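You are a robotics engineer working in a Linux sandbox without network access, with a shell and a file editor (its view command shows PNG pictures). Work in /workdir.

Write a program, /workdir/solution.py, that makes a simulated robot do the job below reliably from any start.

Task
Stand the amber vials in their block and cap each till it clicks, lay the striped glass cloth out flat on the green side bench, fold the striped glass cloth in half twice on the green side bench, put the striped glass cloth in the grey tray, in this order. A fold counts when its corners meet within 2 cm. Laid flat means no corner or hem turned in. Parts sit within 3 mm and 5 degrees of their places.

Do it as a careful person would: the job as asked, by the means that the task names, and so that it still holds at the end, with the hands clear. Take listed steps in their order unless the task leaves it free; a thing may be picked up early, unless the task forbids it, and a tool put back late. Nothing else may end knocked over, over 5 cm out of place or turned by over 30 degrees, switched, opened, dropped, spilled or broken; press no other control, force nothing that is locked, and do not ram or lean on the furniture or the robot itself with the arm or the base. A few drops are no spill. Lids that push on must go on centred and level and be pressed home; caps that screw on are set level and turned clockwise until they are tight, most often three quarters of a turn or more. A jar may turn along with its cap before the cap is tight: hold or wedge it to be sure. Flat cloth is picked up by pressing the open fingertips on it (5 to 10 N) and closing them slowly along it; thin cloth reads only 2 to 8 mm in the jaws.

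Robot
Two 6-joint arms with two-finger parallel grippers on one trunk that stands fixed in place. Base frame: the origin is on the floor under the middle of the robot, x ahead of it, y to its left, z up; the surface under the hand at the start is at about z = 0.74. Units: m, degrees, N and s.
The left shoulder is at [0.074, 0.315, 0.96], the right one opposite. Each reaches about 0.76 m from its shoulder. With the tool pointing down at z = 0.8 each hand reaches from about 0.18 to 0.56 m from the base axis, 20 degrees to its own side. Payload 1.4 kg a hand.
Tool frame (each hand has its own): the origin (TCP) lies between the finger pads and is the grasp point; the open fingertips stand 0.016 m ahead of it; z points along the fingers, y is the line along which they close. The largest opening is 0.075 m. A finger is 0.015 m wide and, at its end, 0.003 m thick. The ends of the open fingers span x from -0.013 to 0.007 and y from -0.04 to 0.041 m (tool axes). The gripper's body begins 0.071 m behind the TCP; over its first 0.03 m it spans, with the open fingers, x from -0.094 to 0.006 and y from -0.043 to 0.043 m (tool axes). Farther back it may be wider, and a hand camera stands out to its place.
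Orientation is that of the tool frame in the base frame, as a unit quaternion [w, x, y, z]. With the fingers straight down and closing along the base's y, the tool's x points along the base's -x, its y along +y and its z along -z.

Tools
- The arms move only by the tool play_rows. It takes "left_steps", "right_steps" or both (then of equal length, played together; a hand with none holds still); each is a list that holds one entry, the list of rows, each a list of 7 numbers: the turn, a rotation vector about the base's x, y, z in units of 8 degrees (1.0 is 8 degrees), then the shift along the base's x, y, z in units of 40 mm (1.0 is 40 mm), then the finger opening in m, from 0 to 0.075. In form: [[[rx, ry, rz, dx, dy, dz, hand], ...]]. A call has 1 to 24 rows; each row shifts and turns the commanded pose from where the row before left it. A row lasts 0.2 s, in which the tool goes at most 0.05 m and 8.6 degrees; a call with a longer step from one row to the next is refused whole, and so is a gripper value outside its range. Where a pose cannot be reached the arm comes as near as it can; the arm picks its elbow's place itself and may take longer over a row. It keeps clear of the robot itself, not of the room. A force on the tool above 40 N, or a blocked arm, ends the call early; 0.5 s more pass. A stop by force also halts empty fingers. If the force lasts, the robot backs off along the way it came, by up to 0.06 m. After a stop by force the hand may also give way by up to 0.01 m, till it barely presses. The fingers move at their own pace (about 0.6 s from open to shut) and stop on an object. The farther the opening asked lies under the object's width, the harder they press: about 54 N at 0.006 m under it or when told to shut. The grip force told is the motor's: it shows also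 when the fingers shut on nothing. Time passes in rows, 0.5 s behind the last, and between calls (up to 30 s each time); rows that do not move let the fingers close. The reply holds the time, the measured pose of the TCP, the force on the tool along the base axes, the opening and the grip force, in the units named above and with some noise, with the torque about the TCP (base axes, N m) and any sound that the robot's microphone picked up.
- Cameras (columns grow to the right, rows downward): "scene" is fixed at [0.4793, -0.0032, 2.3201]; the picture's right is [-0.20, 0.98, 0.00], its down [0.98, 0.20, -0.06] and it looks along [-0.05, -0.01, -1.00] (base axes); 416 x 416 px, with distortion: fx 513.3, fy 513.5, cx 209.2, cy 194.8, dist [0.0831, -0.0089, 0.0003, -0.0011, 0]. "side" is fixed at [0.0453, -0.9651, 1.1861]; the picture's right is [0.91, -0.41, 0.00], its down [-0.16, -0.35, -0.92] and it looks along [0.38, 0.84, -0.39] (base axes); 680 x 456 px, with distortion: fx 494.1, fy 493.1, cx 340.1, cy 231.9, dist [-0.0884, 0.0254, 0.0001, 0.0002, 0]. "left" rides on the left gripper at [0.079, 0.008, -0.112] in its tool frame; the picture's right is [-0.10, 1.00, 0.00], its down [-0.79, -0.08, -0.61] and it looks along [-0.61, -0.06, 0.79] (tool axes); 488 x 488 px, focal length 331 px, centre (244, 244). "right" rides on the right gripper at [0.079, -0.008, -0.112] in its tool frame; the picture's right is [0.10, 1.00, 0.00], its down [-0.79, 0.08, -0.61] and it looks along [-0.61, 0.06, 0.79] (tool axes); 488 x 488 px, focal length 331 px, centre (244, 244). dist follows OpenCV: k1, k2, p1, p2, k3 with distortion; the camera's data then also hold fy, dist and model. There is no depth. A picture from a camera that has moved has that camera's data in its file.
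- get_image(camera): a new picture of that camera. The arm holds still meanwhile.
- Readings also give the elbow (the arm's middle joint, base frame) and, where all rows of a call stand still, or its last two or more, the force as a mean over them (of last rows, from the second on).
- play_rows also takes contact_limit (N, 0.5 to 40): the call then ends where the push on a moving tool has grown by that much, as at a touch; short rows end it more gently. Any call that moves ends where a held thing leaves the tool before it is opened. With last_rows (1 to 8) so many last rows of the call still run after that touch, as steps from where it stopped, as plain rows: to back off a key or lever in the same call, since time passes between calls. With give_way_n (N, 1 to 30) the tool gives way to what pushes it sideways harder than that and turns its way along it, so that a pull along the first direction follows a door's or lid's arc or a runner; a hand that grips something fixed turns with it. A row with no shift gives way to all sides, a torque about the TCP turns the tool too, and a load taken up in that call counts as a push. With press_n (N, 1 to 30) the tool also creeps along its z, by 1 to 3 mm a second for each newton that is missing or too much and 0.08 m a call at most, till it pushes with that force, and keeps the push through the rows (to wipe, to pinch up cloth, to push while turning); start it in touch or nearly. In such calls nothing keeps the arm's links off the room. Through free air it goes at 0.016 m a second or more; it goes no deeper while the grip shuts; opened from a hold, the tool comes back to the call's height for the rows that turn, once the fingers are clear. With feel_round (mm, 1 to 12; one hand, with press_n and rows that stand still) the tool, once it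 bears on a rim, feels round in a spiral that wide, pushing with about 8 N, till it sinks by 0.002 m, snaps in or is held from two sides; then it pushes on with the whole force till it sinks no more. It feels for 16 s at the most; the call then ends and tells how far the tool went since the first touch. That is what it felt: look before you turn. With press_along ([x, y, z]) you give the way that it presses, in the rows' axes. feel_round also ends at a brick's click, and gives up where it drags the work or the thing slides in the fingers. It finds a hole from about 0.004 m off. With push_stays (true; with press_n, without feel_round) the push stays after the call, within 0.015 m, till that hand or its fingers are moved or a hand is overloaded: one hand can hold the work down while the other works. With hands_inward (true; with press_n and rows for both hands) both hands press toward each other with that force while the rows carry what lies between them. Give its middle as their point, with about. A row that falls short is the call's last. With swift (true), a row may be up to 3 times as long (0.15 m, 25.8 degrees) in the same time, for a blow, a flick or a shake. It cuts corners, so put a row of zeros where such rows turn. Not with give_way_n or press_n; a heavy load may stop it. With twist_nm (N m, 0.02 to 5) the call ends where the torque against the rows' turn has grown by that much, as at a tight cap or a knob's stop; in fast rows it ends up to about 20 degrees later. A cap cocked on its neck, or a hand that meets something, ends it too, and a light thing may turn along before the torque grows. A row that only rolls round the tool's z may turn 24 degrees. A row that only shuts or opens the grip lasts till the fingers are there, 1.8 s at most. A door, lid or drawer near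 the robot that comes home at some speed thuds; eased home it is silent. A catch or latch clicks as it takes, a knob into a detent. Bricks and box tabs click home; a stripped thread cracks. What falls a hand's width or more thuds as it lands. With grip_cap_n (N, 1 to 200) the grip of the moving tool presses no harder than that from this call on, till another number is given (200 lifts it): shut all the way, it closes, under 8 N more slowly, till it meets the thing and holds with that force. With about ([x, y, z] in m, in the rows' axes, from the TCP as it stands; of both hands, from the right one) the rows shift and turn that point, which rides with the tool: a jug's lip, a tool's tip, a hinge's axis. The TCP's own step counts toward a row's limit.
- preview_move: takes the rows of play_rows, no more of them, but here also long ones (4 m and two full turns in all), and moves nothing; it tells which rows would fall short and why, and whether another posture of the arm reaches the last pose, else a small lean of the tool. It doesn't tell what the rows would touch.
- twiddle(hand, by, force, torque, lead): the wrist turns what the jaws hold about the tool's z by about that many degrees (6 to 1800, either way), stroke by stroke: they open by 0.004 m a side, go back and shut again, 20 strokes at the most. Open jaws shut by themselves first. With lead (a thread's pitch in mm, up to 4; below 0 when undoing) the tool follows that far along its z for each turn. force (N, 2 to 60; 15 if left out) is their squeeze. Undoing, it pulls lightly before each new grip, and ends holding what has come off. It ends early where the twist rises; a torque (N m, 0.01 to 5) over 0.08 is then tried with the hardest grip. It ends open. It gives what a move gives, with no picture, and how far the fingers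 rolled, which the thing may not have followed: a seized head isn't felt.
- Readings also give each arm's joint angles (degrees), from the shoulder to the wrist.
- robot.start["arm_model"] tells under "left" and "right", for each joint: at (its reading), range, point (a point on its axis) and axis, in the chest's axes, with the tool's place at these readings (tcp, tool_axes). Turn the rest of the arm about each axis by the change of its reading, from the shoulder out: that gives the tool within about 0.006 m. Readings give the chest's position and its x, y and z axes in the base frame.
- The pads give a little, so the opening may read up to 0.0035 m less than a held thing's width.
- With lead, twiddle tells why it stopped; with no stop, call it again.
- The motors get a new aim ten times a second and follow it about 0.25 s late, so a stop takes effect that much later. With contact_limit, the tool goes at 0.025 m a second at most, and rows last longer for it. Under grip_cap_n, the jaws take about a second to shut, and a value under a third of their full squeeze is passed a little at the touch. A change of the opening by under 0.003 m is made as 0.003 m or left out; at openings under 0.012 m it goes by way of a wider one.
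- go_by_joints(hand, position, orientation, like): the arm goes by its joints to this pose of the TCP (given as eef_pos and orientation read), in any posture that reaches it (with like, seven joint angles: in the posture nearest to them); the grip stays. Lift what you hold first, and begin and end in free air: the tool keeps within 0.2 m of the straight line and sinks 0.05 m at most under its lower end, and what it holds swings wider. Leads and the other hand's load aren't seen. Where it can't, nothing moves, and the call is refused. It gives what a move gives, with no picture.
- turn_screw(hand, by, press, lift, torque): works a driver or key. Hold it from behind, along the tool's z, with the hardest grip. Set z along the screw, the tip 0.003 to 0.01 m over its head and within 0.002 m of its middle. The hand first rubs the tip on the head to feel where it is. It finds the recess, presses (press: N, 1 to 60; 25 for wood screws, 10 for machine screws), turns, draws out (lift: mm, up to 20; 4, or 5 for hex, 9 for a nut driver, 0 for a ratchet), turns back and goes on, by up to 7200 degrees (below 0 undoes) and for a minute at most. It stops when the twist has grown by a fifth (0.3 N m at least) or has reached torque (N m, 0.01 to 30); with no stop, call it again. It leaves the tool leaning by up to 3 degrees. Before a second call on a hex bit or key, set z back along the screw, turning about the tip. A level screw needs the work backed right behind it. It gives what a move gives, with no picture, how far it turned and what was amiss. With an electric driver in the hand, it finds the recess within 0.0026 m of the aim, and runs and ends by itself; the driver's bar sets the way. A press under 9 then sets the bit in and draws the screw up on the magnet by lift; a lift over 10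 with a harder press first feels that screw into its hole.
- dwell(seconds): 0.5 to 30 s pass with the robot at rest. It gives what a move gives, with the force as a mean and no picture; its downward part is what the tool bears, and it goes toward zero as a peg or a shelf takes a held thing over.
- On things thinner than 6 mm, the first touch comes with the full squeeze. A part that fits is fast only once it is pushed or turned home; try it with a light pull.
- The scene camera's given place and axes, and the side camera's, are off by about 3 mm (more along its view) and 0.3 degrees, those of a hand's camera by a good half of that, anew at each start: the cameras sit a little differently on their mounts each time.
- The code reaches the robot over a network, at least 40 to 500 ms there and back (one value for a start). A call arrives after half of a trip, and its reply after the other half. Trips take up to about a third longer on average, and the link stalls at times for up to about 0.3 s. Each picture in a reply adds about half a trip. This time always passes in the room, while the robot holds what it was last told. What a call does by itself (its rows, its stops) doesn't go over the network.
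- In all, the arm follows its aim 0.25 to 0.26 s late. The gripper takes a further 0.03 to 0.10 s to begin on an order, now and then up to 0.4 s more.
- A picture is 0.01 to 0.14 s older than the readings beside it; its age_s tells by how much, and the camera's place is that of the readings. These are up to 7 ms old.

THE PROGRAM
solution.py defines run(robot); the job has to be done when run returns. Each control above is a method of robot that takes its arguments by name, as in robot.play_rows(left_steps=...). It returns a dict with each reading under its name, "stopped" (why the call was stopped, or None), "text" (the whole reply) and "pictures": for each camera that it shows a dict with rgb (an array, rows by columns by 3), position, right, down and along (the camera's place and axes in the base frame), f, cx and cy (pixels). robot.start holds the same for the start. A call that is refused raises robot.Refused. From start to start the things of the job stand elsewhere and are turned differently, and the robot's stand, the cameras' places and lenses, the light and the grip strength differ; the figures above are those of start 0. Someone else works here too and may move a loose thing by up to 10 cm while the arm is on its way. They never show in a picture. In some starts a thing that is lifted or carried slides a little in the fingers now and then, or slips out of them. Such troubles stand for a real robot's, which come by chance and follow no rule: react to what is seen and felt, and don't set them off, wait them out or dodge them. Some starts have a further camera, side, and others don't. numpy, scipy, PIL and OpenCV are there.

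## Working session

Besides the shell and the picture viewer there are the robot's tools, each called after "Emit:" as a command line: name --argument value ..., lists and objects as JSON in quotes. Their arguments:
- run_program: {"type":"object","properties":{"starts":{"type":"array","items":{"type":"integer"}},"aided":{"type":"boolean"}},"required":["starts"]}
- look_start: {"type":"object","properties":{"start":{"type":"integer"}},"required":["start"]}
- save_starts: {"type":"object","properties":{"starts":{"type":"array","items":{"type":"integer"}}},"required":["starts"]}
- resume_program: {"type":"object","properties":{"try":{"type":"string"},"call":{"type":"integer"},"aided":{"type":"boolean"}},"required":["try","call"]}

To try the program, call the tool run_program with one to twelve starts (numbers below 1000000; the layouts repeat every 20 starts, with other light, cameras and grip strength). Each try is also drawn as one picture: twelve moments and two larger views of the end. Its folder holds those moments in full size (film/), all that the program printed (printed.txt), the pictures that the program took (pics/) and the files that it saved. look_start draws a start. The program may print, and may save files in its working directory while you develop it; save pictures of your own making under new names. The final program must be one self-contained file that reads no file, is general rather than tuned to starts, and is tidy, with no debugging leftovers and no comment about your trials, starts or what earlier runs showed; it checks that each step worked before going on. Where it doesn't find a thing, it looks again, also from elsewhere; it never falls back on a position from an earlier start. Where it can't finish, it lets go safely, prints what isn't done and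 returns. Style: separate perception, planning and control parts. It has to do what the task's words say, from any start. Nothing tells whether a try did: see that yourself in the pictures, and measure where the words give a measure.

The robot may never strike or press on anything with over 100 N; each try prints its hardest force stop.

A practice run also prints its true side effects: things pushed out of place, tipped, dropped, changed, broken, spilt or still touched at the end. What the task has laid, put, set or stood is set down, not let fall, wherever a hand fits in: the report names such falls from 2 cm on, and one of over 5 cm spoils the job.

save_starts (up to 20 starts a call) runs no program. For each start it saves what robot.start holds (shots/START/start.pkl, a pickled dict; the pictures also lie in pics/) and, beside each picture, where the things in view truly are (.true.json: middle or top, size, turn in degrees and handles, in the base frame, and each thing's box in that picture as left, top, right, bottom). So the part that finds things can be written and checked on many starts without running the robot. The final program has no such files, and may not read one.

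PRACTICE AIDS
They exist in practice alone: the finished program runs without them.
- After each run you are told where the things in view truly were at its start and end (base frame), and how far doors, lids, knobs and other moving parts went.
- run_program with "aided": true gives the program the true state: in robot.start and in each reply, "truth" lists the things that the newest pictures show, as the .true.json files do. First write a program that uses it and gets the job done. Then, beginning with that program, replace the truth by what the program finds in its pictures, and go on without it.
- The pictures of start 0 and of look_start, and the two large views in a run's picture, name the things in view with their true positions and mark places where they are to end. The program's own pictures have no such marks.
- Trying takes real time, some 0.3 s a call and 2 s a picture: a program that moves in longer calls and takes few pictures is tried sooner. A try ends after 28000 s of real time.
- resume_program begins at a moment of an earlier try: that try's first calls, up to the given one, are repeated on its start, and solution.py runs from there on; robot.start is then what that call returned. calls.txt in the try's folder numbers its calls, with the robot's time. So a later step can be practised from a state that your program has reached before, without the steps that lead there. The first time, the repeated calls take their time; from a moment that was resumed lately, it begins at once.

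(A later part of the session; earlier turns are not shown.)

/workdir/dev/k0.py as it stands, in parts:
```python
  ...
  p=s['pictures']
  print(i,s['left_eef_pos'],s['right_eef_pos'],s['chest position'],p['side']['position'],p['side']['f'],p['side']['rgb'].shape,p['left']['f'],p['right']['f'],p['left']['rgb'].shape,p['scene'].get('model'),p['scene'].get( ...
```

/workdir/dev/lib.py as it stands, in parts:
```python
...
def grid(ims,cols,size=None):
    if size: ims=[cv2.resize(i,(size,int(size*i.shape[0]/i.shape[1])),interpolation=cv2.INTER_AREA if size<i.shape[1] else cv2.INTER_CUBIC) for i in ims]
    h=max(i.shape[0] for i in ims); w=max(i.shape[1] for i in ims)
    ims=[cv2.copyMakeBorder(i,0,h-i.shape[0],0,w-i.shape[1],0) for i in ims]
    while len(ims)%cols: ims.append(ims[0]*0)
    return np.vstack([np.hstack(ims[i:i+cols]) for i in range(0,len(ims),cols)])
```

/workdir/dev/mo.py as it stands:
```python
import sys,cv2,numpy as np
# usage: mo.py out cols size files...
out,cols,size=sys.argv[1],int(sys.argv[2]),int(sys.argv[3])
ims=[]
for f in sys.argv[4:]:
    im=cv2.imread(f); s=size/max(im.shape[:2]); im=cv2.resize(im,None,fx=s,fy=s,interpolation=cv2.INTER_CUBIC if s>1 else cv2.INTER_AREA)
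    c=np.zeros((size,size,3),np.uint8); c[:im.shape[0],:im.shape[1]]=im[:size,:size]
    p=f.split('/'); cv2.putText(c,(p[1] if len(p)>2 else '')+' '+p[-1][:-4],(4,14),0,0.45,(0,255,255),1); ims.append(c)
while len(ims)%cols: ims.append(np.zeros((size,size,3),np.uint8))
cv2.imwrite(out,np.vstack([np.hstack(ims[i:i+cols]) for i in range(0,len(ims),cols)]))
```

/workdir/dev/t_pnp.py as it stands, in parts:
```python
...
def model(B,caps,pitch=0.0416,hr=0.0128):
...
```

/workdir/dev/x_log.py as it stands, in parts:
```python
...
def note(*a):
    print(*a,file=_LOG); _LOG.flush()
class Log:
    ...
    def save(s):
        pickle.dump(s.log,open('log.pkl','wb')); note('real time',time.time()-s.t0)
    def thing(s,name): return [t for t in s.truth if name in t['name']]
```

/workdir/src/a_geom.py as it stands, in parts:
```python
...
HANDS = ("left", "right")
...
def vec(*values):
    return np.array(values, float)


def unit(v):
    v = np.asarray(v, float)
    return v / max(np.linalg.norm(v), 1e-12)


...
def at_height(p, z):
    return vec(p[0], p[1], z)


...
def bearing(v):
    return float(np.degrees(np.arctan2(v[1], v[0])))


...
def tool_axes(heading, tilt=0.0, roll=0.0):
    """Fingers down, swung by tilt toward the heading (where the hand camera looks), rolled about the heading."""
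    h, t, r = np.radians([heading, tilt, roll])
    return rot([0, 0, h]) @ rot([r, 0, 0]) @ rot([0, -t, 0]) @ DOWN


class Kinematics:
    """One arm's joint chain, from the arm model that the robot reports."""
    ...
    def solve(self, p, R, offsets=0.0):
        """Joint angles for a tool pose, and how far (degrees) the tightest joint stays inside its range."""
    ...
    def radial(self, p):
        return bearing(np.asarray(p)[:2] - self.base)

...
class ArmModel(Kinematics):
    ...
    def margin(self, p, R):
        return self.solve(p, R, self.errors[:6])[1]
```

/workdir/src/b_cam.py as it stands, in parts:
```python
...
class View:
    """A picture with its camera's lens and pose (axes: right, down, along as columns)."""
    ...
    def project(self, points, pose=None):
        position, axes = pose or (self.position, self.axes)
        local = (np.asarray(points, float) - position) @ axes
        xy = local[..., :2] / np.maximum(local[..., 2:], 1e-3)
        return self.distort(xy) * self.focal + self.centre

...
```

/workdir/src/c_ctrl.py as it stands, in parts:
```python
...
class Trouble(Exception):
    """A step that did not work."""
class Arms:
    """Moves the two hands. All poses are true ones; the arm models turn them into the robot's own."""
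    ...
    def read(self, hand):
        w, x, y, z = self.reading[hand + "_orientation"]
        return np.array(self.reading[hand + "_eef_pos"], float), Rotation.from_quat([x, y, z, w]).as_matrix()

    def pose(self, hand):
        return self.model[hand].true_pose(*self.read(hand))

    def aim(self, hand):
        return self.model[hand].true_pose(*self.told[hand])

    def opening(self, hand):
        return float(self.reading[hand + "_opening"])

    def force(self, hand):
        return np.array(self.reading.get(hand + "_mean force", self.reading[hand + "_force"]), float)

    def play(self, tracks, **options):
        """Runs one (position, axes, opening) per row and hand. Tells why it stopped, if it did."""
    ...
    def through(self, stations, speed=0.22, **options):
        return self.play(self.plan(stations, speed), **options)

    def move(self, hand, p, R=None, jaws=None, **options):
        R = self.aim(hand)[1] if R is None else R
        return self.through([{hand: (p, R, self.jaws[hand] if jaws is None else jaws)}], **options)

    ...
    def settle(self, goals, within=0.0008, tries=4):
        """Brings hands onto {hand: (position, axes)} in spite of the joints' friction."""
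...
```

View /workdir/start0/pics/000_side.png

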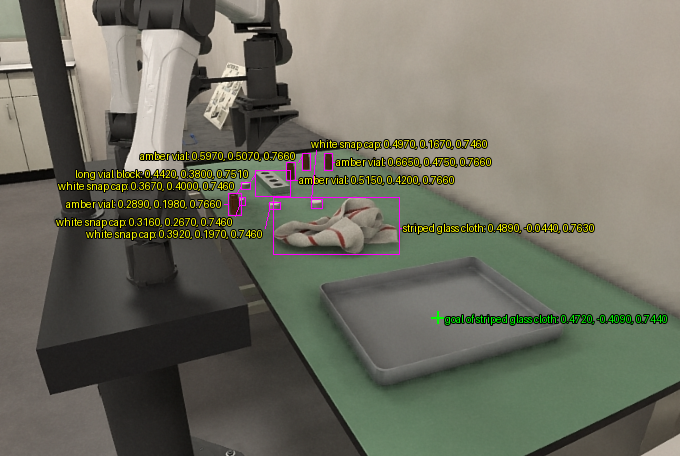

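```bash
cd /workdir && cat shots/0/pics/000_scene.true.json | head -c 3500; echo; ls runs/007_start0 runs/007_start0/pics; cat runs/007_start0/note.txt | cut -c1-260 | tail -40; cat dev/t_pnp.py dev/t_fit.py
```

```text
{"time_s": 0.0, "things": [{"name": "amber vial", "centre": [0.515, 0.42, 0.766], "size": [0.025, 0.025, 0.052], "yaw": 52.0, "tilt": 0, "foot_top_z": [0.74, 0.792], "box": [341, 258, 353, 268]}, {"name": "amber vial", "centre": [0.289, 0.198, 0.766], "size": [0.025, 0.025, 0.052], "yaw": 8.0, "tilt": 0, "foot_top_z": [0.74, 0.792], "box": [283, 170, 294, 180]}, {"name": "amber vial", "centre": [0.665, 0.475, 0.766], "size": [0.025, 0.025, 0.052], "yaw": -99.0, "tilt": 0, "foot_top_z": [0.74, 0.792], "box": [350, 311, 363, 323]}, {"name": "amber vial", "centre": [0.597, 0.507, 0.766], "size": [0.025, 0.025, 0.052], "yaw": 42.0, "tilt": 0, "foot_top_z": [0.74, 0.792], "box": [365, 291, 379, 301]}, {"name": "white snap cap", "centre": [0.367, 0.4, 0.746], "size": [0.028, 0.028, 0.013], "yaw": 42.0, "tilt": 0, "foot_top_z": [0.74, 0.753], "box": [343, 208, 353, 218]}, {"name": "white snap cap", "centre": [0.497, 0.167, 0.746], "size": [0.028, 0.028, 0.013], "yaw": -69.0, "tilt": 0, "foot_top_z": [0.74, 0.753], "box": [260, 235, 269, 245]}, {"name": "white snap cap", "centre": [0.316, 0.267, 0.746], "size": [0.028, 0.028, 0.013], "yaw": 51.0, "tilt": 0, "foot_top_z": [0.74, 0.753], "box": [303, 184, 313, 193]}, {"name": "white snap cap", "centre": [0.392, 0.197, 0.746], "size": [0.028, 0.028, 0.013], "yaw": -103.0, "tilt": 0, "foot_top_z": [0.74, 0.753], "box": [277, 203, 286, 213]}, {"name": "striped glass cloth", "centre": [0.489, -0.044, 0.763], "corners": [[0.357, 0.047, 0.747], [0.336, -0.043, 0.759], [0.57, -0.131, 0.741], [0.559, 0.039, 0.744]], "top_z":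 0.82, "own_corners": [[0.587, -0.025, 0.741], [0.57, -0.131, 0.741], [0.483, -0.042, 0.785], [0.416, 0.075, 0.742]], "lies_open": 0.23, "box": [164, 175, 240, 256]}, {"name": "grey tray", "top": [0.472, -0.409, 0.744], "size": [0.238, 0.308], "yaw": -94.0}, {"name": "long vial block", "centre": [0.442, 0.38, 0.751], "size": [0.172, 0.052, 0.022], "yaw": -90.0, "tilt": 0, "foot_top_z": [0.74, 0.762], "box": [307, 222, 369, 251]}]}
runs/007_start0:
calls.txt
film
film.png
log.pkl
note.txt
pics
printed.txt
solution.py

runs/007_start0/pics:
000_left.json
000_left.png
000_right.json
000_right.png
000_scene.json
000_scene.png
000_side.json
000_side.png
001_scene.json
001_scene.png
007_left.json
007_left.png
011_left.json
011_left.png
013_scene.json
013_scene.png
015_scene.json
015_scene.png
021_right.json
021_right.png
024_right.json
024_right.png
039_scene.json
039_scene.png
041_scene.json
041_scene.png
045_scene.json
045_scene.png
047_left.json
047_left.png
050_right.json
050_right.png
down # 5 t 7.1 ([0.399, 0.042, 0.759], 0.0402, [1.5, -0.3, 9.3]) ([0.25, -0.341, 0.982], 0.0749, [1.0, -0.8, 0.7]) 
      ([[0.587, -0.025, 0.741], [0.57, -0.131, 0.741], [0.483, -0.042, 0.785], [0.416, 0.075, 0.741]], 0.23)
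pinched # 8 t 11.0 ([0.394, 0.046, 0.791], 0.002, [-0.7, -0.5, -0.6]) ([0.25, -0.341, 0.982], 0.0749, [0.6, 0.4, 0.2]) 
      ([[0.587, -0.025, 0.741], [0.57, -0.131, 0.741], [0.48, -0.042, 0.786], [0.398, 0.059, 0.76]], 0.23)
hung # 11 t 14.1 ([0.418, -0.077, 1.297], 0.002, [-0.2, -0.1, -1.2]) ([0.25, -0.341, 0.981], 0.0749, [1.8, -0.1, -0.3]) 
      ([[0.389, -0.131, 0.916], [0.508, -0.135, 0.799], [0.377, -0.119, 1.012], [0.44, -0.092, 1.283]], 0.12)
tail # 13 t 17.0 ([0.42, 0.149, 1.079], 0.002, [1.1, -0.8, 1.0]) ([0.249, -0.341, 0.981], 0.0749, [-0.4, -0.1, 0.1]) 
      ([[0.435, 0.12, 0.741], [0.496, -0.109, 0.744], [0.393, 0.118, 0.78], [0.438, 0.149, 1.056]], 0.18)
down # 17 t 22.6 ([0.42, 0.149, 1.078], 0.002, [1.0, -0.3, 1.4]) ([0.488, -0.07, 0.758], 0.0398, [0.1, -1.1, 6.7]) 
      ([[0.435, 0.12, 0.741], [0.497, -0.109, 0.741], [0.402, 0.109, 0.78], [0.437, 0.149, 1.056]], 0.18)
pinched # 20 t 26.2 ([0.42, 0.149, 1.078], 0.002, [0.5, -0.3, 0.6]) ([0.48, -0.074, 0.786], 0.0023, [-0.1, -0.3, -1.0]) 
      ([[0.438, 0.121, 0.741], [0.473, -0.094, 0.752], [0.402, 0.11, 0.78], [0.437, 0.15, 1.056]], 0.17)
up # 22 t 29.0 ([0.547, 0.186, 1.134], 0.002, [-0.4, 0.5, -1.1]) ([0.55, -0.165, 1.137], 0.0023, [1.9, 1.1, 1.2]) 
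      ([[0.575, -0.125, 0.91], [0.575, -0.17, 1.111], [0.541, 0.147, 0.837], [0.571, 0.188, 1.121]], 0.21)
w 0.380 0.373 [ 1.  -0.1 -1.3] [1.7 1.3 0.5]
w 0.400 0.392 [-0.1  0.5 -0.2] [ 0.7  0.7 -0.7]
w 0.420 0.414 [2.3 0.  0.5] [ 1.7  0.7 -0.8]
w 0.440 0.434 [ 1.4 -0.8 -0.3] [0.7 0.6 1.1]
w 0.460 0.453 [ 1.4 -1.2  0.1] [0.4 1.1 0.6]
w 0.480 0.472 [ 0.6 -0.7  0.4] [0.1 1.4 0.7]
w 0.500 0.489 [ 2.3 -1.  -0.3] [3.1 1.4 0.3]
w 0.520 0.507 [ 1.2 -1.2  0.2] [1.4 0.4 1.4]
w 0.540 0.521 [ 1.  -1.5 -0.2] [1.7 2.2 0.7]
w 0.560 0.533 [ 0.3 -2.3  0.3] [-0.1  1.9 -0.1]
far # 34 t 38.2 ([0.674, 0.27, 1.1], 0.002, [-3.4, 0.0, -1.6]) ([0.675, -0.246, 1.1], 0.0023, [-2.8, -0.7, -1.4]) 
      ([[0.746, -0.101, 0.914], [0.698, -0.256, 1.076], [0.708, 0.115, 0.842], [0.698, 0.276, 1.087]], 0.18)
laid # 36 t 42.5 ([0.316, 0.269, 0.77], 0.002, [1.1, -1.7, 2.9]) ([0.311, -0.248, 0.762], 0.0023, [-0.6, 2.0, 1.8]) 
      ([[0.543, -0.092, 0.741], [0.303, -0.27, 0.741], [0.512, 0.103, 0.747], [0.315, 0.283, 0.75]], 0.55)
free # 39 t 55.8 ([0.249, 0.359, 0.979], 0.0402, [0.2, -0.8, -2.2]) ([0.25, -0.338, 0.976], 0.0402, [0.3, 1.1, -2.1]) 
      ([[0.544, -0.093, 0.741], [0.266, -0.258, 0.741], [0.511, 0.109, 0.748], [0.324, 0.272, 0.741]], 0.56)
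real time 138.7644362449646
exec(open('dev/lib.py').read()); exec(open('src/a_geom.py').read()); exec(open('src/b_cam.py').read())
def circle(c,r,n=32):
    a=np.arange(n)*2*np.pi/n; N=np.stack([np.cos(a),np.sin(a),0*a],1); return c+r*N,N
def model(B,caps,pitch=0.0416,hr=0.0128):
    P=[];N=[];K=[]
    for s in(-1,1):
        t=np.linspace(-0.082,0.082,30); P+=[np.stack([B[0]+s*0.026+0*t,B[1]+t,0.762+0*t],1)];N+=[np.tile([s,0,0],(30,1))];K+=[0]*30
        t=np.linspace(-0.022,0.022,12); P+=[np.stack([B[0]+t,B[1]+s*0.086+0*t,0.762+0*t],1)];N+=[np.tile([0,s,0],(12,1))];K+=[0]*12
    for i in range(4):
        p,n=circle(vec(B[0],B[1]+(i-1.5)*pitch,0.762),hr); P+=[p];N+=[n];K+=[1]*32
    for c in caps:
        p,n=circle(vec(c[0],c[1],0.753),0.014,24); P+=[p];N+=[n];K+=[2]*24
    return np.vstack(P),np.vstack(N).astype(float),np.array(K)
def posed(v,x): return (v.position+x[:3],rot(x[3:6])@v.axes)
def search(v,pose,P,N,K,reach):
    u=v.project(P,pose); T=np.cross(UP,N); t=v.project(P+1e-4*T,pose)-u; n=np.stack([t[:,1],-t[:,0]],1); n/=np.linalg.norm(n,axis=1)[:,None]
    n*=np.sign(((v.project(P+1e-4*N,pose)-u)*n).sum(1))[:,None]
    s=np.arange(-reach-1,reach+1.01,0.5); pts=u[:,None]+s[None,:,None]*n[:,None]
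    G=sample(v.green,pts,np.nan); Lt=sample(v.light,pts,np.nan); F=sample(FM.astype(np.float32),pts,1).max(1)
    dg=(G[:,4:]-G[:,:-4]); dl=(Lt[:,4:]-Lt[:,:-4])
    sc=np.where((K==0)[:,None],dg,np.where((K==1)[:,None],np.abs(dl),-dl))
    sc=np.nan_to_num(sc); i=np.clip(sc.argmax(1),1,sc.shape[1]-2); r=np.arange(len(P)); a,b,c=sc[r,i-1],sc[r,i],sc[r,i+1]
    off=s[2:-2][i]+0.25*np.clip((a-c)/np.minimum(a-2*b+c,-1e-6),-1,1)
    ok=(b>0.08)&(F<0.5)
    return u+off[:,None]*n,n,ok
res=[];ims=[]
for d in sys.argv[1:]:
  L,pics=loadpics(d)
  tr=L[0][2]['truth']; B=[t for t in tr if 'block' in t['name']][0]['centre']; caps=[t['centre'] for t in tr if 'cap' in t['name']]
  pics=[p for p in pics if p[1]=='left']
  FM=np.median([View(p[2]).light for p in pics],0); FM=cv2.dilate((FM<np.percentile(FM,5)+0.75).astype(np.uint8),np.ones((5,5)))
  P,N,K=model(B,caps)
  for i,c,p,last,_ in pics[1:]:
    v=View(p)
    # coarse: rotation search on non-green mask
    M=cv2.GaussianBlur(np.where(FM>0,0,np.where(v.green<0.12,1,-1)).astype(np.float32),(0,0),2)
    inn=P[K!=1]-0.003*N[K!=1]; out=P[K!=1]+0.004*N[K!=1]
    best=(-1e9,None)
    rng=np.random.default_rng(0); x=np.zeros(6)
    for sg in [1,0.5,0.25,0.12]:
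        x0=x
        for _ in range(500):
            y=x0+sg*rng.normal(size=6)*vec(.006,.006,.006,.05,.05,.05)
            sc=sample(M,v.project(inn,posed(v,y))).sum()-sample(M,v.project(out,posed(v,y))).sum()
            if sc>best[0]: best=(sc,y)
        x=best[1]
    for reach in [8,5,3,2,2]:
        u,n,ok=search(v,posed(v,x),P,N,K,reach)
        def f(y):
            P2=model(B,caps,0.0416+y[6],0.0128+y[7])[0]
            return ((v.project(P2[ok],posed(v,y))-u[ok])*n[ok]).sum(1)
        r=least_squares(f,np.r_[x[:6],0,0],loss='soft_l1',f_scale=0.4,x_scale=0.001); x=r.x
    print(d[-7:],i,x[:3]*1000,np.degrees(x[3:6]),x[6:]*1000,ok.sum(),np.median(abs(r.fun)).round(2))
    res.append((d,i,v.position,v.axes,posed(v,x),last,np.median(abs(r.fun)),r.jac[:,:6]))
    im=cv2.resize(v.rgb[:,:,::-1],None,fx=1,fy=1).copy()
    for q,o in zip(v.project(P,posed(v,x)),ok): cv2.circle(im,tuple(int(round(a)) for a in np.clip(q,-99,999)),1,(0,255,255) if o else (0,0,255),-1)
    ims.append(im)
pickle.dump(res,open('dev/pnp.pkl','wb'))
cv2.imwrite('dev/v.png',grid(ims[:12],4,400))
exec(open('dev/lib.py').read()); exec(open('src/a_geom.py').read())
def quatR(q): return Rotation.from_quat([q[1],q[2],q[3],q[0]]).as_matrix()
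res=pickle.load(open('dev/pnp.pkl','rb'))
# nominal mount
for h in HANDS:
  M=[]
  for i in range(20):
    s=pickle.load(open(f'shots/{i}/start.pkl','rb')); p=s['pictures'][h]; m=s['arm_model'][h]
    R=np.array(m['tool_axes']).T; A=np.column_stack([p['right'],p['down'],p['along']])
    M.append(np.r_[R.T@(p['position']-np.array(s[h+'_eef_pos'])),(R.T@A).T.ravel()])
  print(h,np.round(np.mean(M,0),5).tolist(),np.std(M,0).max())
  if h=='left': mp=np.mean(M,0)[:3]; mR=Rotation.from_matrix(np.mean(M,0)[3:].reshape(3,3).T).as_matrix()
for d in sorted(set(r[0] for r in res)):
    L=pickle.load(open(d+'/log.pkl','rb')); s=L[0][2]
    k=Kinematics(s['arm_model']['left'],np.array(s['chest position']))
    rs=[r for r in res if r[0]==d]
    Q=[];T=[];D=[]
    for r in rs:
        R=r[3]@mR.T; p=r[2]-R@mp; q=k.solve(p,R)[0]; Q.append(q)
        P,Ax,tcp,R=k.chain(q)
        masses=[(1.5,(P[1]+P[2])/2,2),(1.0,(P[2]+P[3])/2,3),(0.45,(P[3]+P[4])/2,4),(0.4,P[5],5),(0.7,tcp+R@vec(-0.035,0,-0.09),6)]
        T.append([sum(Ax[j]@np.cross(c-P[j],vec(0,0,-9.81*m)) for m,c,l in masses if l>j) for j in range(6)])
        row=L[r[1]-1][1]['left_steps'][0][-1]
        qp=k.solve(p-np.array(row[3:6])*0.01,rot(-np.radians(np.array(row[:3])*2))@R)[0]; D.append(np.sign(q-qp))
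    Q=np.array(Q);T=np.array(T);D=np.array(D)
    if d.endswith('t0'): print('torque mean/std',T.mean(0),T.std(0))
    def fit(name,use):
        def f(x,raw=False):
            out=[]
            x=x*use
            for i,r in enumerate(rs):
                q=Q[i]+x[:6]+x[12:18]*T[i]+x[18:24]*np.tanh(T[i]/0.03)+x[24:30]*D[i]+x[30:36]*(Q[i]-Q.mean(0))
                p,R=k.forward(q); cp=p+R@(mp+x[6:9]); cR=R@rot(x[9:12])@mR
                e=np.r_[cp-r[4][0],rotvec(cR@r[4][1].T)]
                if raw: # error at a point 0.14 in front of the camera
                    out.append(np.r_[(e[:3]+(cR-r[4][1])@vec(0,0,0.14))*1000,np.degrees(e[3:])])
                else: out.append(np.r_[(e[:3]+(cR-r[4][1])@vec(0,0,0.2))/0.0005,e[3:]/0.003])
            return np.array(out) if raw else np.r_[np.ravel(out),x[:6]/0.03,x[6:9]/0.002,x[9:12]/0.003,x[12:18]/0.01,x[18:36]/0.02]
        r=least_squares(f,np.zeros(36),x_scale=0.01); e=f(r.x,True); x=r.x*use
        print(d[-7:],name,'rms',np.sqrt((e**2).mean(0)).round(2),'off',np.degrees(x[:6]).round(2),'mount',(x[6:9]*1e3).round(1),np.degrees(x[9:12]).round(2))
        for a,nm in [(12,'sag'),(18,'gravlash'),(24,'dirlash'),(30,'gain')]:
            if use[a]: print('       ',nm,np.degrees(x[a:a+6]).round(2))
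    u=np.zeros(36);u[:12]=1; fit('off',u.copy()); u[12:18]=1; fit('sag',u.copy()); u[18:]=1; fit('all',u.copy())
```

```bash
cd /workdir && cat runs/007_start0/calls.txt | tail -12 && cat > dev/e4.py <<'EOF'

def run(robot):
    import os
    note('keys',sorted(robot.start.keys()), os.getcwd(), os.path.exists('/workdir/runs'))
    if 'arm_model' not in robot.start or 'left' not in robot.start['pictures']:
        s0=pickle.loads(START0)
        for k,v in s0.items():
            if k not in robot.start: robot.start[k]=v
        S0=s0
    else: S0=robot.start
    R=Log(robot)
    try: go(R,S0)
    finally: R.save()
def go(R,S0):
    cur=R.start; R.start=S0
    A=Arms(R); A.reading=cur; A.told={h:A.read(h) for h in HANDS}; A.jaws={h:A.opening(h) for h in HANDS}
    def corners():
        R.get_image(camera='scene'); c=R.thing('cloth'); return np.array(c[0]['own_corners'])
    def st(tag):
        c=R.thing('cloth') if R.truth else None
        note(tag,'#',R.n,'t',A.reading['t'],*[(A.pose(h)[0].round(3).tolist(),A.opening(h),A.force(h).tolist()) for h in HANDS],'\n     ',c and (c[0]['own_corners'],c[0]['lies_open']))
    def tilt_for(h,p,hd=None,lo=0):
        hd=A.model[h].radial(p) if hd is None else hd
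        for t in range(lo,110,2):
            if A.model[h].margin(p,tool_axes(hd,t))>3: return tool_axes(hd,t)
        raise Trouble('reach %s %s'%(h,p))
    def pinch(P,hd=None,w=0.04,depth=0.015):
        H=hd if isinstance(hd,dict) else {h:hd for h in P}
        Rm={h:tilt_for(h,at_height(p,0.79),H[h],lo=4) for h,p in P.items()}
        A.through([{h:(at_height(p,0.86),tilt_for(h,at_height(p,0.86),H[h],lo=4),w) for h,p in P.items()},{h:(at_height(p,0.775)-0.016*Rm[h][:,2]*vec(1,1,0),Rm[h]) for h,p in P.items()}])
        A.settle({h:(at_height(p,0.775)-0.016*Rm[h][:,2]*vec(1,1,0),Rm[h]) for h,p in P.items()},0.002,2)
        T={h:at_height(p,0.74)-0.016*Rm[h][:,2]-vec(0,0,depth) for h,p in P.items()}
        A.through([{h:(T[h],Rm[h]) for h in P}],speed=0.06); st('down')
        for h in P: R.get_image(camera=h)
        A.play({h:[(T[h],Rm[h],g) for g in np.linspace(w*0.8,0,5)] for h in P}); 
        A.through([{h:(at_height(p,0.80),tilt_for(h,at_height(p,0.81),H[h],lo=4)) for h,p in P.items()}]); st('pinched')
        for h in P: R.get_image(camera=h)
    near=0.252; yc=0.01
    def both(x,z,w,t=None,hd=None):
        S={}
        for h,s in (('left',1),('right',-1)):
            p=vec(x,yc+s*w/2,z); S[h]=(p,tilt_for(h,p,hd,lo=t or 0))
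        return S
    def release():
        A.play({h:[(*A.aim(h),g) for g in (0.01,0.02,0.03,0.04)] for h in HANDS})
        A.through([{h:(A.aim(h)[0]+vec(0,0,0.06),A.aim(h)[1]) for h in HANDS},both(0.25,0.98,0.7,10)]); corners(); st('free')
    def spread_lay(w0,wmax):
        A.through([both(0.5,1.0,w0,45),both(0.55,1.13,w0,70)]); st('up')
        for w in np.arange(w0+0.02,wmax,0.02):
            A.through([both(0.55,1.13,w,70)])
            sep=A.pose('left')[0][1]-A.pose('right')[0][1]
            note('w %.3f %.3f'%(w,sep),A.force('left'),A.force('right'))
            if sep<w-0.02: break
        w=sep-0.005
        R.get_image(camera='side')
        A.through([both(0.68,1.10,w,70)]); corners(); st('far')
        A.through([both(0.55,0.93,w,40),both(0.40,0.80,w,10),both(near+0.05,0.757,w,4)],speed=0.15); corners(); st('laid')
        release()
    def inward(c,i,d=0.03):
        return c[i]+d*unit(at_height(c[(i+1)%4]-c[i],0))+d*unit(at_height(c[(i-1)%4]-c[i],0))
    c=corners()
    pinch({'left':inward(c,3,0.022),'right':inward(c,0,0.022)})
    spread_lay(0.34,0.48)
    for h in HANDS:
        p=A.aim(h)[0]; A.move(h,at_height(p,1.0),tilt_for(h,at_height(p,1.0),bearing(vec(0.45,yc,0)-p))); R.get_image(camera=h)
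EOF
cat > dev/mk.sh <<'EOF'
#!/bin/bash
# mk.sh exp [rundir]: builds solution.py for an experiment
cd /workdir
cat src/a_geom.py src/b_cam.py src/c_ctrl.py dev/x_log.py > solution.py
if [ -n "$2" ]; then python3 - "$2" >> solution.py <<'PY'
import pickle,sys
s=pickle.load(open(sys.argv[1]+'/log.pkl','rb'))[0][2]
print('START0=',repr(pickle.dumps(s)))
PY
fi
cat dev/$1.py >> solution.py
EOF
chmod +x dev/mk.sh; dev/mk.sh e4 runs/007_start0; python3 -c "import ast;ast.parse(open('/workdir/solution.py').read())"
```

```text
32 36.8 s play_rows
33 38.2 s play_rows
34 38.3 s get_image
35 42.5 s play_rows
36 42.6 s get_image
37 53.8 s play_rows
38 55.8 s play_rows
39 55.8 s get_image
40 58.4 s play_rows
41 58.5 s get_image
42 60.9 s play_rows
43 61.0 s get_image
```

Emit:
resume_program --try "007_start0" --call 38 --aided true

```text
start 0: the program ran to its end; ended at 101 s after 28 calls; force stops 0; side effects: none; picture: runs/008_start0/film.png
truly, at the start (base frame, m): amber vial middle [0.515, 0.42, 0.766], turned 52.0 degrees; amber vial middle [0.289, 0.198, 0.766], turned 8.0 degrees; amber vial middle [0.665, 0.475, 0.766], turned -99.0 degrees; amber vial middle [0.597, 0.507, 0.766], turned 42.0 degrees; white snap cap middle [0.367, 0.4, 0.746], turned 42.0 degrees; white snap cap middle [0.497, 0.167, 0.746], turned -69.0 degrees; white snap cap middle [0.316, 0.267, 0.746], turned 51.0 degrees; white snap cap middle [0.392, 0.197, 0.746], turned -103.0 degrees; striped glass cloth middle [0.489, -0.044, 0.763], its own corners [[0.587, -0.025, 0.741], [0.57, -0.131, 0.741], [0.483, -0.042, 0.785], [0.416, 0.075, 0.742]], 23% lying open; grey tray top [0.472, -0.409, 0.744], turned -94.0 degrees; long vial block middle [0.442, 0.38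, 0.751], turned -90.0 degrees
truly, at the end (base frame, m): amber vial middle [0.515, 0.42, 0.766], turned 52.0 degrees; amber vial middle [0.265, 0.198, 0.766], turned 5.0 degrees; amber vial middle [0.665, 0.475, 0.766], turned -99.0 degrees; amber vial middle [0.597, 0.507, 0.766], turned 42.0 degrees; white snap cap middle [0.367, 0.4, 0.746], turned 42.0 degrees; white snap cap middle [0.455, 0.237, 0.746], turned -159.0 degrees; white snap cap middle [0.317, 0.262, 0.746], turned 93.0 degrees; white snap cap middle [0.352, 0.212, 0.746], turned -88.0 degrees; striped glass cloth middle [0.414, 0.012, 0.742], its own corners [[0.331, -0.197, 0.753], [0.562, -0.225, 0.741], [0.572, 0.245, 0.747], [0.309, 0.24, 0.754]], 86% lying open; green side bench top [0.542, 0.01, 0.74], turned -90.0 degrees; grey tray top [0.474, -0.413, 0.744], turned -93.0 degrees; long vial block middle [0.442, 0.38, 0.751], turned -90.0 degrees; grey tray middle [0.474, -0.413, 0.755], turned -93.0 degrees
```

```bash
cd /workdir && cut -c1-300 runs/008_start0/note.txt; ls runs/008_start0/pics/*.png; python3 dev/mo.py dev/v.png 4 440 $(ls runs/008_start0/pics/*.png | tail -12)
```

```text
keys ['arm_model', 'chest axes', 'chest position', "left joints allow a turn about the tool's z of", 'left_eef_pos', 'left_elbow', 'left_force', 'left_ft_torque', 'left_gripper_force', 'left_joint angles', 'left_opening', 'left_orientation', 'pictures', "right joints allow a turn about the tool's z 
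down # 5 t 61.5 ([0.358, 0.238, 0.757], 0.0402, [-0.6, 0.6, 9.0]) ([0.512, -0.087, 0.759], 0.0402, [3.3, 1.1, 5.6]) 
      ([[0.544, -0.092, 0.741], [0.266, -0.257, 0.741], [0.511, 0.11, 0.747], [0.333, 0.275, 0.743]], 0.56)
pinched # 9 t 69.7 ([0.348, 0.236, 0.798], 0.0016, [0.1, 0.1, -0.6]) ([0.511, -0.09, 0.792], 0.002, [0.5, 1.3, 0.1]) 
      ([[0.525, -0.086, 0.761], [0.267, -0.248, 0.741], [0.513, 0.117, 0.748], [0.336, 0.275, 0.771]], 0.54)
up # 12 t 72.5 ([0.549, 0.178, 1.116], 0.0016, [-1.5, -0.5, -1.4]) ([0.548, -0.158, 1.119], 0.002, [-0.8, -0.1, 0.0]) 
      ([[0.578, -0.147, 1.117], [0.597, -0.198, 0.817], [0.529, 0.227, 0.782], [0.563, 0.215, 1.094]], 0.14)
w 0.360 0.356 [ 0.3 -0.4 -0.4] [0.7 0.4 0.5]
w 0.380 0.377 [ 1.9 -0.4  1.1] [ 2.  -0.2  0.5]
w 0.400 0.389 [ 2.5 -1.8  1.4] [0.9 1.1 1. ]
w 0.420 0.395 [ 1.7 -2.4  0.7] [1.  2.7 0.9]
far # 19 t 77.5 ([0.677, 0.201, 1.106], 0.0016, [-2.6, 0.8, -1.0]) ([0.676, -0.182, 1.107], 0.002, [-2.9, -0.5, -1.0]) 
      ([[0.706, -0.174, 1.106], [0.696, -0.232, 0.804], [0.678, 0.23, 0.77], [0.689, 0.239, 1.082]], 0.12)
laid # 21 t 81.9 ([0.307, 0.197, 0.759], 0.0016, [0.0, -2.4, 0.5]) ([0.31, -0.177, 0.762], 0.002, [1.5, 2.3, 0.5]) 
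      ([[0.327, -0.177, 0.741], [0.574, -0.223, 0.741], [0.574, 0.247, 0.747], [0.316, 0.237, 0.748]], 0.86)
free # 24 t 95.4 ([0.249, 0.362, 0.981], 0.0402, [0.5, 0.4, -0.7]) ([0.25, -0.341, 0.981], 0.0398, [0.5, 0.3, 0.4]) 
      ([[0.331, -0.197, 0.753], [0.562, -0.225, 0.741], [0.572, 0.245, 0.747], [0.309, 0.24, 0.754]], 0.86)
real time 94.11128640174866
runs/008_start0/pics/048_scene.png
runs/008_start0/pics/054_left.png
runs/008_start0/pics/055_right.png
runs/008_start0/pics/059_left.png
runs/008_start0/pics/060_right.png
runs/008_start0/pics/067_side.png
runs/008_start0/pics/069_scene.png
runs/008_start0/pics/071_scene.png
runs/008_start0/pics/075_scene.png
runs/008_start0/pics/077_left.png
runs/008_start0/pics/080_right.png
```

View /workdir/dev/v.png

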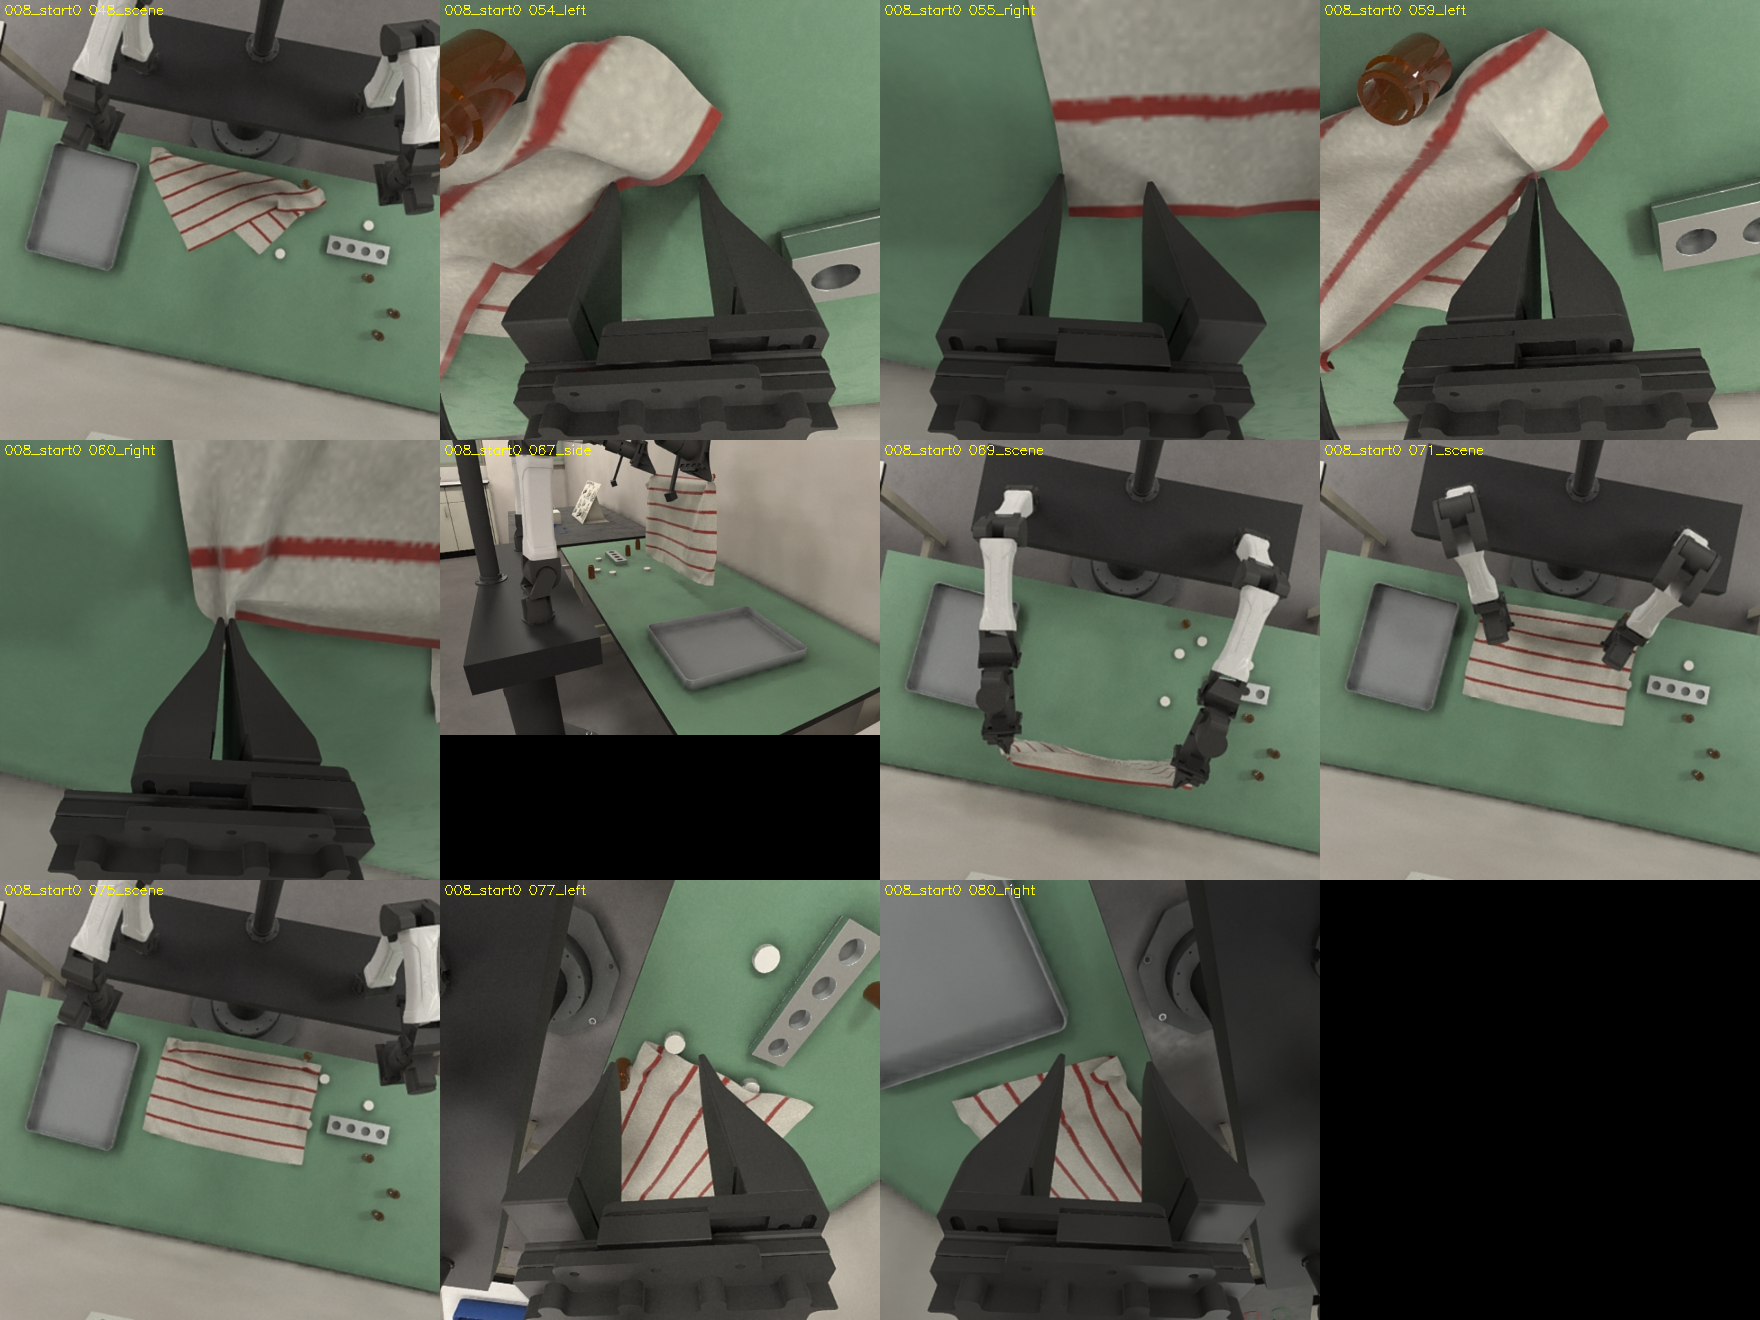

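```bash
cd /workdir
cat dev/t_room.py; cat > dev/t_r2.py <<'EOF'
exec(open('dev/lib.py').read()); exec(open('src/a_geom.py').read())
s=pickle.load(open('shots/0/start.pkl','rb')); k=Kinematics(s['arm_model']['left'],np.array(s['chest position']))
print(np.degrees(k.limits).round())
for z in (0.76,0.80,0.86,0.92,0.98):
  print('z',z,end=' ')
  for t in (-30,-20,-10,0,15,30,45):
    ok=[r for r in np.arange(0.05,0.8,0.01) if k.solve(vec(0.06+r,0.3,z),tool_axes(0,t))[1]>2]
    print('t%d:'%t,'%.2f-%.2f'%(min(ok),max(ok)) if ok else None,end='  ')
  print()
for t in (0,15,30,45):
  for r in (0.3,0.4,0.5,0.6):
    ok=[h for h in range(-180,180,5) if k.solve(vec(0.06+r,0.3,0.79),tool_axes(h,t))[1]>2]
    print('t',t,'r',r,(min(ok),max(ok)) if ok else None,end=' | ')
  print()
for i in range(20):
    T=json.load(open(f'shots/{i}/pics/000_scene.true.json'))['things']+json.load(open(f'shots/{i}/pics/000_side.true.json'))['things']
    g=lambda n:[t for t in T if n in t['name']]
    b=g('block')[0]['centre']; tr=g('tray')[0]; be=g('bench')
    print(i,'block',b[:2],'tray',tr.get('top',tr.get('centre'))[:2],tr['yaw'],tr['size'],'bench',be and (be[0]['top'],be[0]['yaw']),'cloth',g('cloth')[0]['centre'][:2])
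EOF
python3 dev/t_r2.py
```

```text
exec(open('dev/lib.py').read()); exec(open('src/a_geom.py').read())
def rect(c,a,l,w): u=direction(a)[:2];v=direction(a+90)[:2]; return np.array([c+s*l/2*u+t*w/2*v for s,t in[(1,1),(1,-1),(-1,-1),(-1,1)]])
def gap(A,B):
    best=-9
    for P in(A,B):
        for i in range(2):
            n=unit(P[i]-P[i+1]); a,b=A@n,B@n; best=max(best,a.min()-b.max(),b.min()-a.max())
    return best
for i in range(20):
    T={}
    for c in ['scene','side','left','right']:
        for t in json.load(open(f'shots/{i}/pics/000_{c}.true.json'))['things']: T[t['name']]=t
    b=np.array(T['long vial block']['centre'][:2]); t=T['grey tray']; tc=np.array(t.get('top',t.get('centre'))[:2])
    near=b[0]-0.19; B=rect(b,90,0.172,0.052); Tr=rect(tc,t['yaw'],0.25,0.32)
    out=[]
    for angs in ([0],range(-20,21,4)):
      best=(-9,)
      for a in angs:
        for x in np.arange(near+0.15,0.52,0.01):
            for y in np.arange(b[1]-0.42,b[1]-0.28,0.005):
                C=rect(vec(x,y),90+a,0.45,0.33)
                if C[:,0].min()<near+0.01: continue
                reach=max(min(norm(c-vec(0.06,0.3)),norm(c-vec(0.06,-0.3))) for c in C)
                if reach>0.69: continue
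                g=min(gap(C,B),gap(C,Tr))
                if g>best[0]+1e-3: best=(round(g,3),a,round(x,3),round(y,3),round(reach,3))
      out.append(tuple(map(float,best)))
    print(i,'near %.3f'%near,'trayyaw',t['yaw'],'gap %.3f'%(b[1]-0.086-Tr[:,1].max()),out)
[[-148.  173.]
 [ -88.  118.]
 [   2.  175.]
 [ -88.   88.]
 [   2.  178.]
 [-118.  118.]]
z 0.76 t-30: 0.05-0.35  t-20: 0.05-0.40  t-10: 0.05-0.44  t0: 0.07-0.48  t15: 0.13-0.54  t30: 0.20-0.61  t45: 0.26-0.67  
z 0.8 t-30: 0.05-0.33  t-20: 0.05-0.39  t-10: 0.05-0.44  t0: 0.05-0.48  t15: 0.09-0.54  t30: 0.17-0.60  t45: 0.25-0.66  
z 0.86 t-30: 0.05-0.29  t-20: 0.05-0.35  t-10: 0.05-0.41  t0: 0.05-0.46  t15: 0.05-0.53  t30: 0.07-0.59  t45: 0.14-0.66  
z 0.92 t-30: 0.05-0.22  t-20: 0.05-0.29  t-10: 0.05-0.37  t0: 0.05-0.43  t15: 0.05-0.50  t30: 0.05-0.57  t45: 0.11-0.64  
z 0.98 t-30: None  t-20: None  t-10: 0.11-0.27  t0: 0.08-0.37  t15: 0.06-0.47  t30: 0.05-0.54  t45: 0.09-0.62  
t 0 r 0.3 (-120, 120) | t 0 r 0.4 (-120, 120) | t 0 r 0.5 (-120, 120) | t 0 r 0.6 None | 
t 15 r 0.3 (-115, 115) | t 15 r 0.4 (-115, 115) | t 15 r 0.5 (-115, 115) | t 15 r 0.6 None | 
t 30 r 0.3 (-100, 100) | t 30 r 0.4 (-105, 105) | t 30 r 0.5 (-100, 100) | t 30 r 0.6 (-25, 25) | 
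t 45 r 0.3 (-90, 90) | t 45 r 0.4 (-95, 95) | t 45 r 0.5 (-90, 90) | t 45 r 0.6 (-55, 55) | 
0 block [0.442, 0.38] tray [0.472, -0.409] -94.0 [0.238, 0.308] bench [] cloth [0.489, -0.044]
1 block [0.442, 0.38] tray [0.496, -0.39] -80.0 [0.238, 0.308] bench ([0.542, 0.01, 0.74], -90.0) cloth [0.484, 0.062]
2 block [0.392, 0.38] tray [0.461, -0.309] -107.0 [0.238, 0.308] bench ([0.492, 0.01, 0.74], -90.0) cloth [0.437, -0.021]
3 block [0.442, 0.18] tray [0.476, -0.535] -71.0 [0.238, 0.308] bench [] cloth [0.508, -0.197]
4 block [0.442, 0.33] tray [0.43, -0.48] -91.0 [0.238, 0.308] bench ([0.542, -0.04, 0.74], -90.0) cloth [0.466, 0.012]
5 block [0.342, 0.28] tray [0.391, -0.409] -105.0 [0.238, 0.308] bench ([0.442, -0.09, 0.74], -90.0) cloth [0.382, -0.09]
6 block [0.492, 0.28] tray [0.511, -0.412] -64.0 [0.238, 0.308] bench ([0.592, -0.09, 0.74], -90.0) cloth [0.552, -0.146]
7 block [0.392, 0.23] tray [0.432, -0.514] -74.0 [0.238, 0.308] bench ([0.492, -0.14, 0.74], -90.0) cloth [0.376, -0.227]
8 block [0.392, 0.53] tray [0.455, -0.147] -90.0 [0.238, 0.308] bench [] cloth [0.458, 0.165]
9 block [0.392, 0.23] tray [0.505, -0.545] -94.0 [0.238, 0.308] bench ([0.492, -0.14, 0.74], -90.0) cloth [0.403, -0.215]
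10 block [0.392, 0.63] tray [0.52, -0.15] -116.0 [0.238, 0.308] bench ([0.492, 0.26, 0.74], -90.0) cloth [0.405, 0.214]
11 block [0.442, 0.28] tray [0.462, -0.444] -111.0 [0.238, 0.308] bench ([0.542, -0.09, 0.74], -90.0) cloth [0.48, -0.158]
12 block [0.392, 0.33] tray [0.493, -0.378] -93.0 [0.238, 0.308] bench ([0.492, -0.04, 0.74], -90.0) cloth [0.445, -0.11]
13 block [0.492, 0.13] tray [0.621, -0.606] -111.0 [0.238, 0.308] bench ([0.592, -0.24, 0.74], -90.0) cloth [0.476, -0.306]
14 block [0.392, 0.38] tray [0.495, -0.328] -83.0 [0.238, 0.308] bench ([0.492, 0.01, 0.74], -90.0) cloth [0.427, -0.049]
15 block [0.442, 0.38] tray [0.465, -0.414] -114.0 [0.238, 0.308] bench ([0.542, 0.01, 0.74], -90.0) cloth [0.418, 0.053]
16 block [0.442, 0.48] tray [0.527, -0.203] -96.0 [0.238, 0.308] bench [] cloth [0.521, 0.083]
17 block [0.442, 0.48] tray [0.529, -0.265] -108.0 [0.238, 0.308] bench ([0.542, 0.11, 0.74], -90.0) cloth [0.472, 0.045]
18 block [0.492, 0.38] tray [0.558, -0.298] -90.0 [0.238, 0.308] bench ([0.592, 0.01, 0.74], -90.0) cloth [0.52, 0.01]
19 block [0.442, 0.38] tray [0.558, -0.405] -81.0 [0.238, 0.308] bench ([0.542, 0.01, 0.74], -90.0) cloth [0.44, 0.0]
```

```bash
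cd /workdir && cat > dev/t_o.py <<'EOF'
exec(open('dev/lib.py').read()); exec(open('src/a_geom.py').read()); exec(open('src/b_cam.py').read())
X,Y=np.meshgrid(np.arange(0.1,0.92,0.004),np.arange(-0.85,0.95,0.004),indexing='ij')
ims=[];V=[];C=[]
for i in range(20):
    s=pickle.load(open(f'shots/{i}/start.pkl','rb')); v=View(s['pictures']['scene'])
    u=v.project(np.stack([X,Y,0*X+0.755],-1)).astype(np.float32)
    im=cv2.remap(v.rgb[:,:,::-1],u[...,0],u[...,1],cv2.INTER_LINEAR); cv2.putText(im,str(i),(4,14),0,0.5,(0,255,255),1); ims.append(im)
    T=[]
    for c in ['scene','side','left','right']: T+=json.load(open(f'shots/{i}/pics/000_{c}.true.json'))['things']
    b=[t for t in T if 'block' in t['name']][0]['centre']
    V+=list({tuple(np.round(np.array(t['centre'][:2])-b[:2],3)) for t in T if 'vial' in t['name'] and 'block' not in t['name']})
    C+=list({tuple(np.round(np.array(t['centre'][:2])-b[:2],3)) for t in T if 'cap' in t['name']})
    if i<20: print(i,np.round(s['left_eef_pos'],2),np.round(s['right_eef_pos'],2),np.round(v.position,2),round(v.focal[0]))
print(len(V),np.min(V,0),np.max(V,0),len(C),np.min(C,0),np.max(C,0))
cv2.imwrite('dev/v.png',grid(ims,4))
EOF
python3 dev/t_o.py
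```

```text
0 [0.21 0.51 0.97] [ 0.27 -0.02  0.97] [ 0.48 -0.    2.32] 513
1 [0.31 0.25 0.97] [ 0.27 -0.04  0.97] [0.05 0.89 1.46] 475
2 [0.33 0.33 0.97] [0.27 0.   0.97] [ 0.43 -0.1   1.92] 401
3 [0.28 0.43 0.96] [ 0.29 -0.17  0.99] [ 0.66 -0.99  1.47] 424
4 [0.22 0.51 0.97] [ 0.27 -0.05  1.  ] [ 0.36 -0.36  2.3 ] 454
5 [0.26 0.46 1.02] [ 0.32 -0.11  0.97] [0.62 0.26 2.22] 578
6 [0.3  0.14 0.99] [ 0.27 -0.07  0.97] [ 0.62 -0.36  1.87] 437
7 [0.27 0.45 0.97] [ 0.29 -0.16  1.02] [-0.06  0.01  2.28] 471
8 [0.16 0.55 0.99] [0.27 0.03 0.97] [0.41 0.33 1.94] 376
9 [0.27 0.46 0.97] [ 0.3  -0.15  1.  ] [0.61 0.64 1.61] 360
10 [0.16 0.54 1.01] [0.27 0.02 0.97] [0.63 0.74 2.22] 452
11 [0.26 0.47 1.  ] [ 0.32 -0.09  0.97] [ 0.72 -0.26  1.94] 350
12 [0.28 0.19 1.  ] [ 0.27 -0.07  1.  ] [0.42 0.46 2.14] 491
13 [0.29 0.41 0.97] [ 0.34 -0.2   0.97] [0.7  0.1  2.29] 548
14 [0.31 0.24 0.97] [ 0.27 -0.04  0.97] [0.29 0.4  2.24] 474
15 [0.34 0.26 0.97] [ 0.27 -0.04  0.97] [ 0.62 -0.31  1.93] 378
16 [0.24 0.31 1.01] [ 0.27 -0.01  0.97] [0.58 0.6  2.12] 502
17 [0.27 0.32 0.97] [ 0.27 -0.02  0.97] [0.66 0.36 1.87] 403
18 [0.21 0.52 0.97] [ 0.27 -0.03  0.97] [ 0.61 -0.2   2.22] 538
19 [0.31 0.25 0.97] [ 0.27 -0.05  1.  ] [0.5  1.48 2.04] 578
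80 [-0.158 -0.265] [0.253 0.243] 80 [-0.18  -0.268] [0.296 0.242]
```

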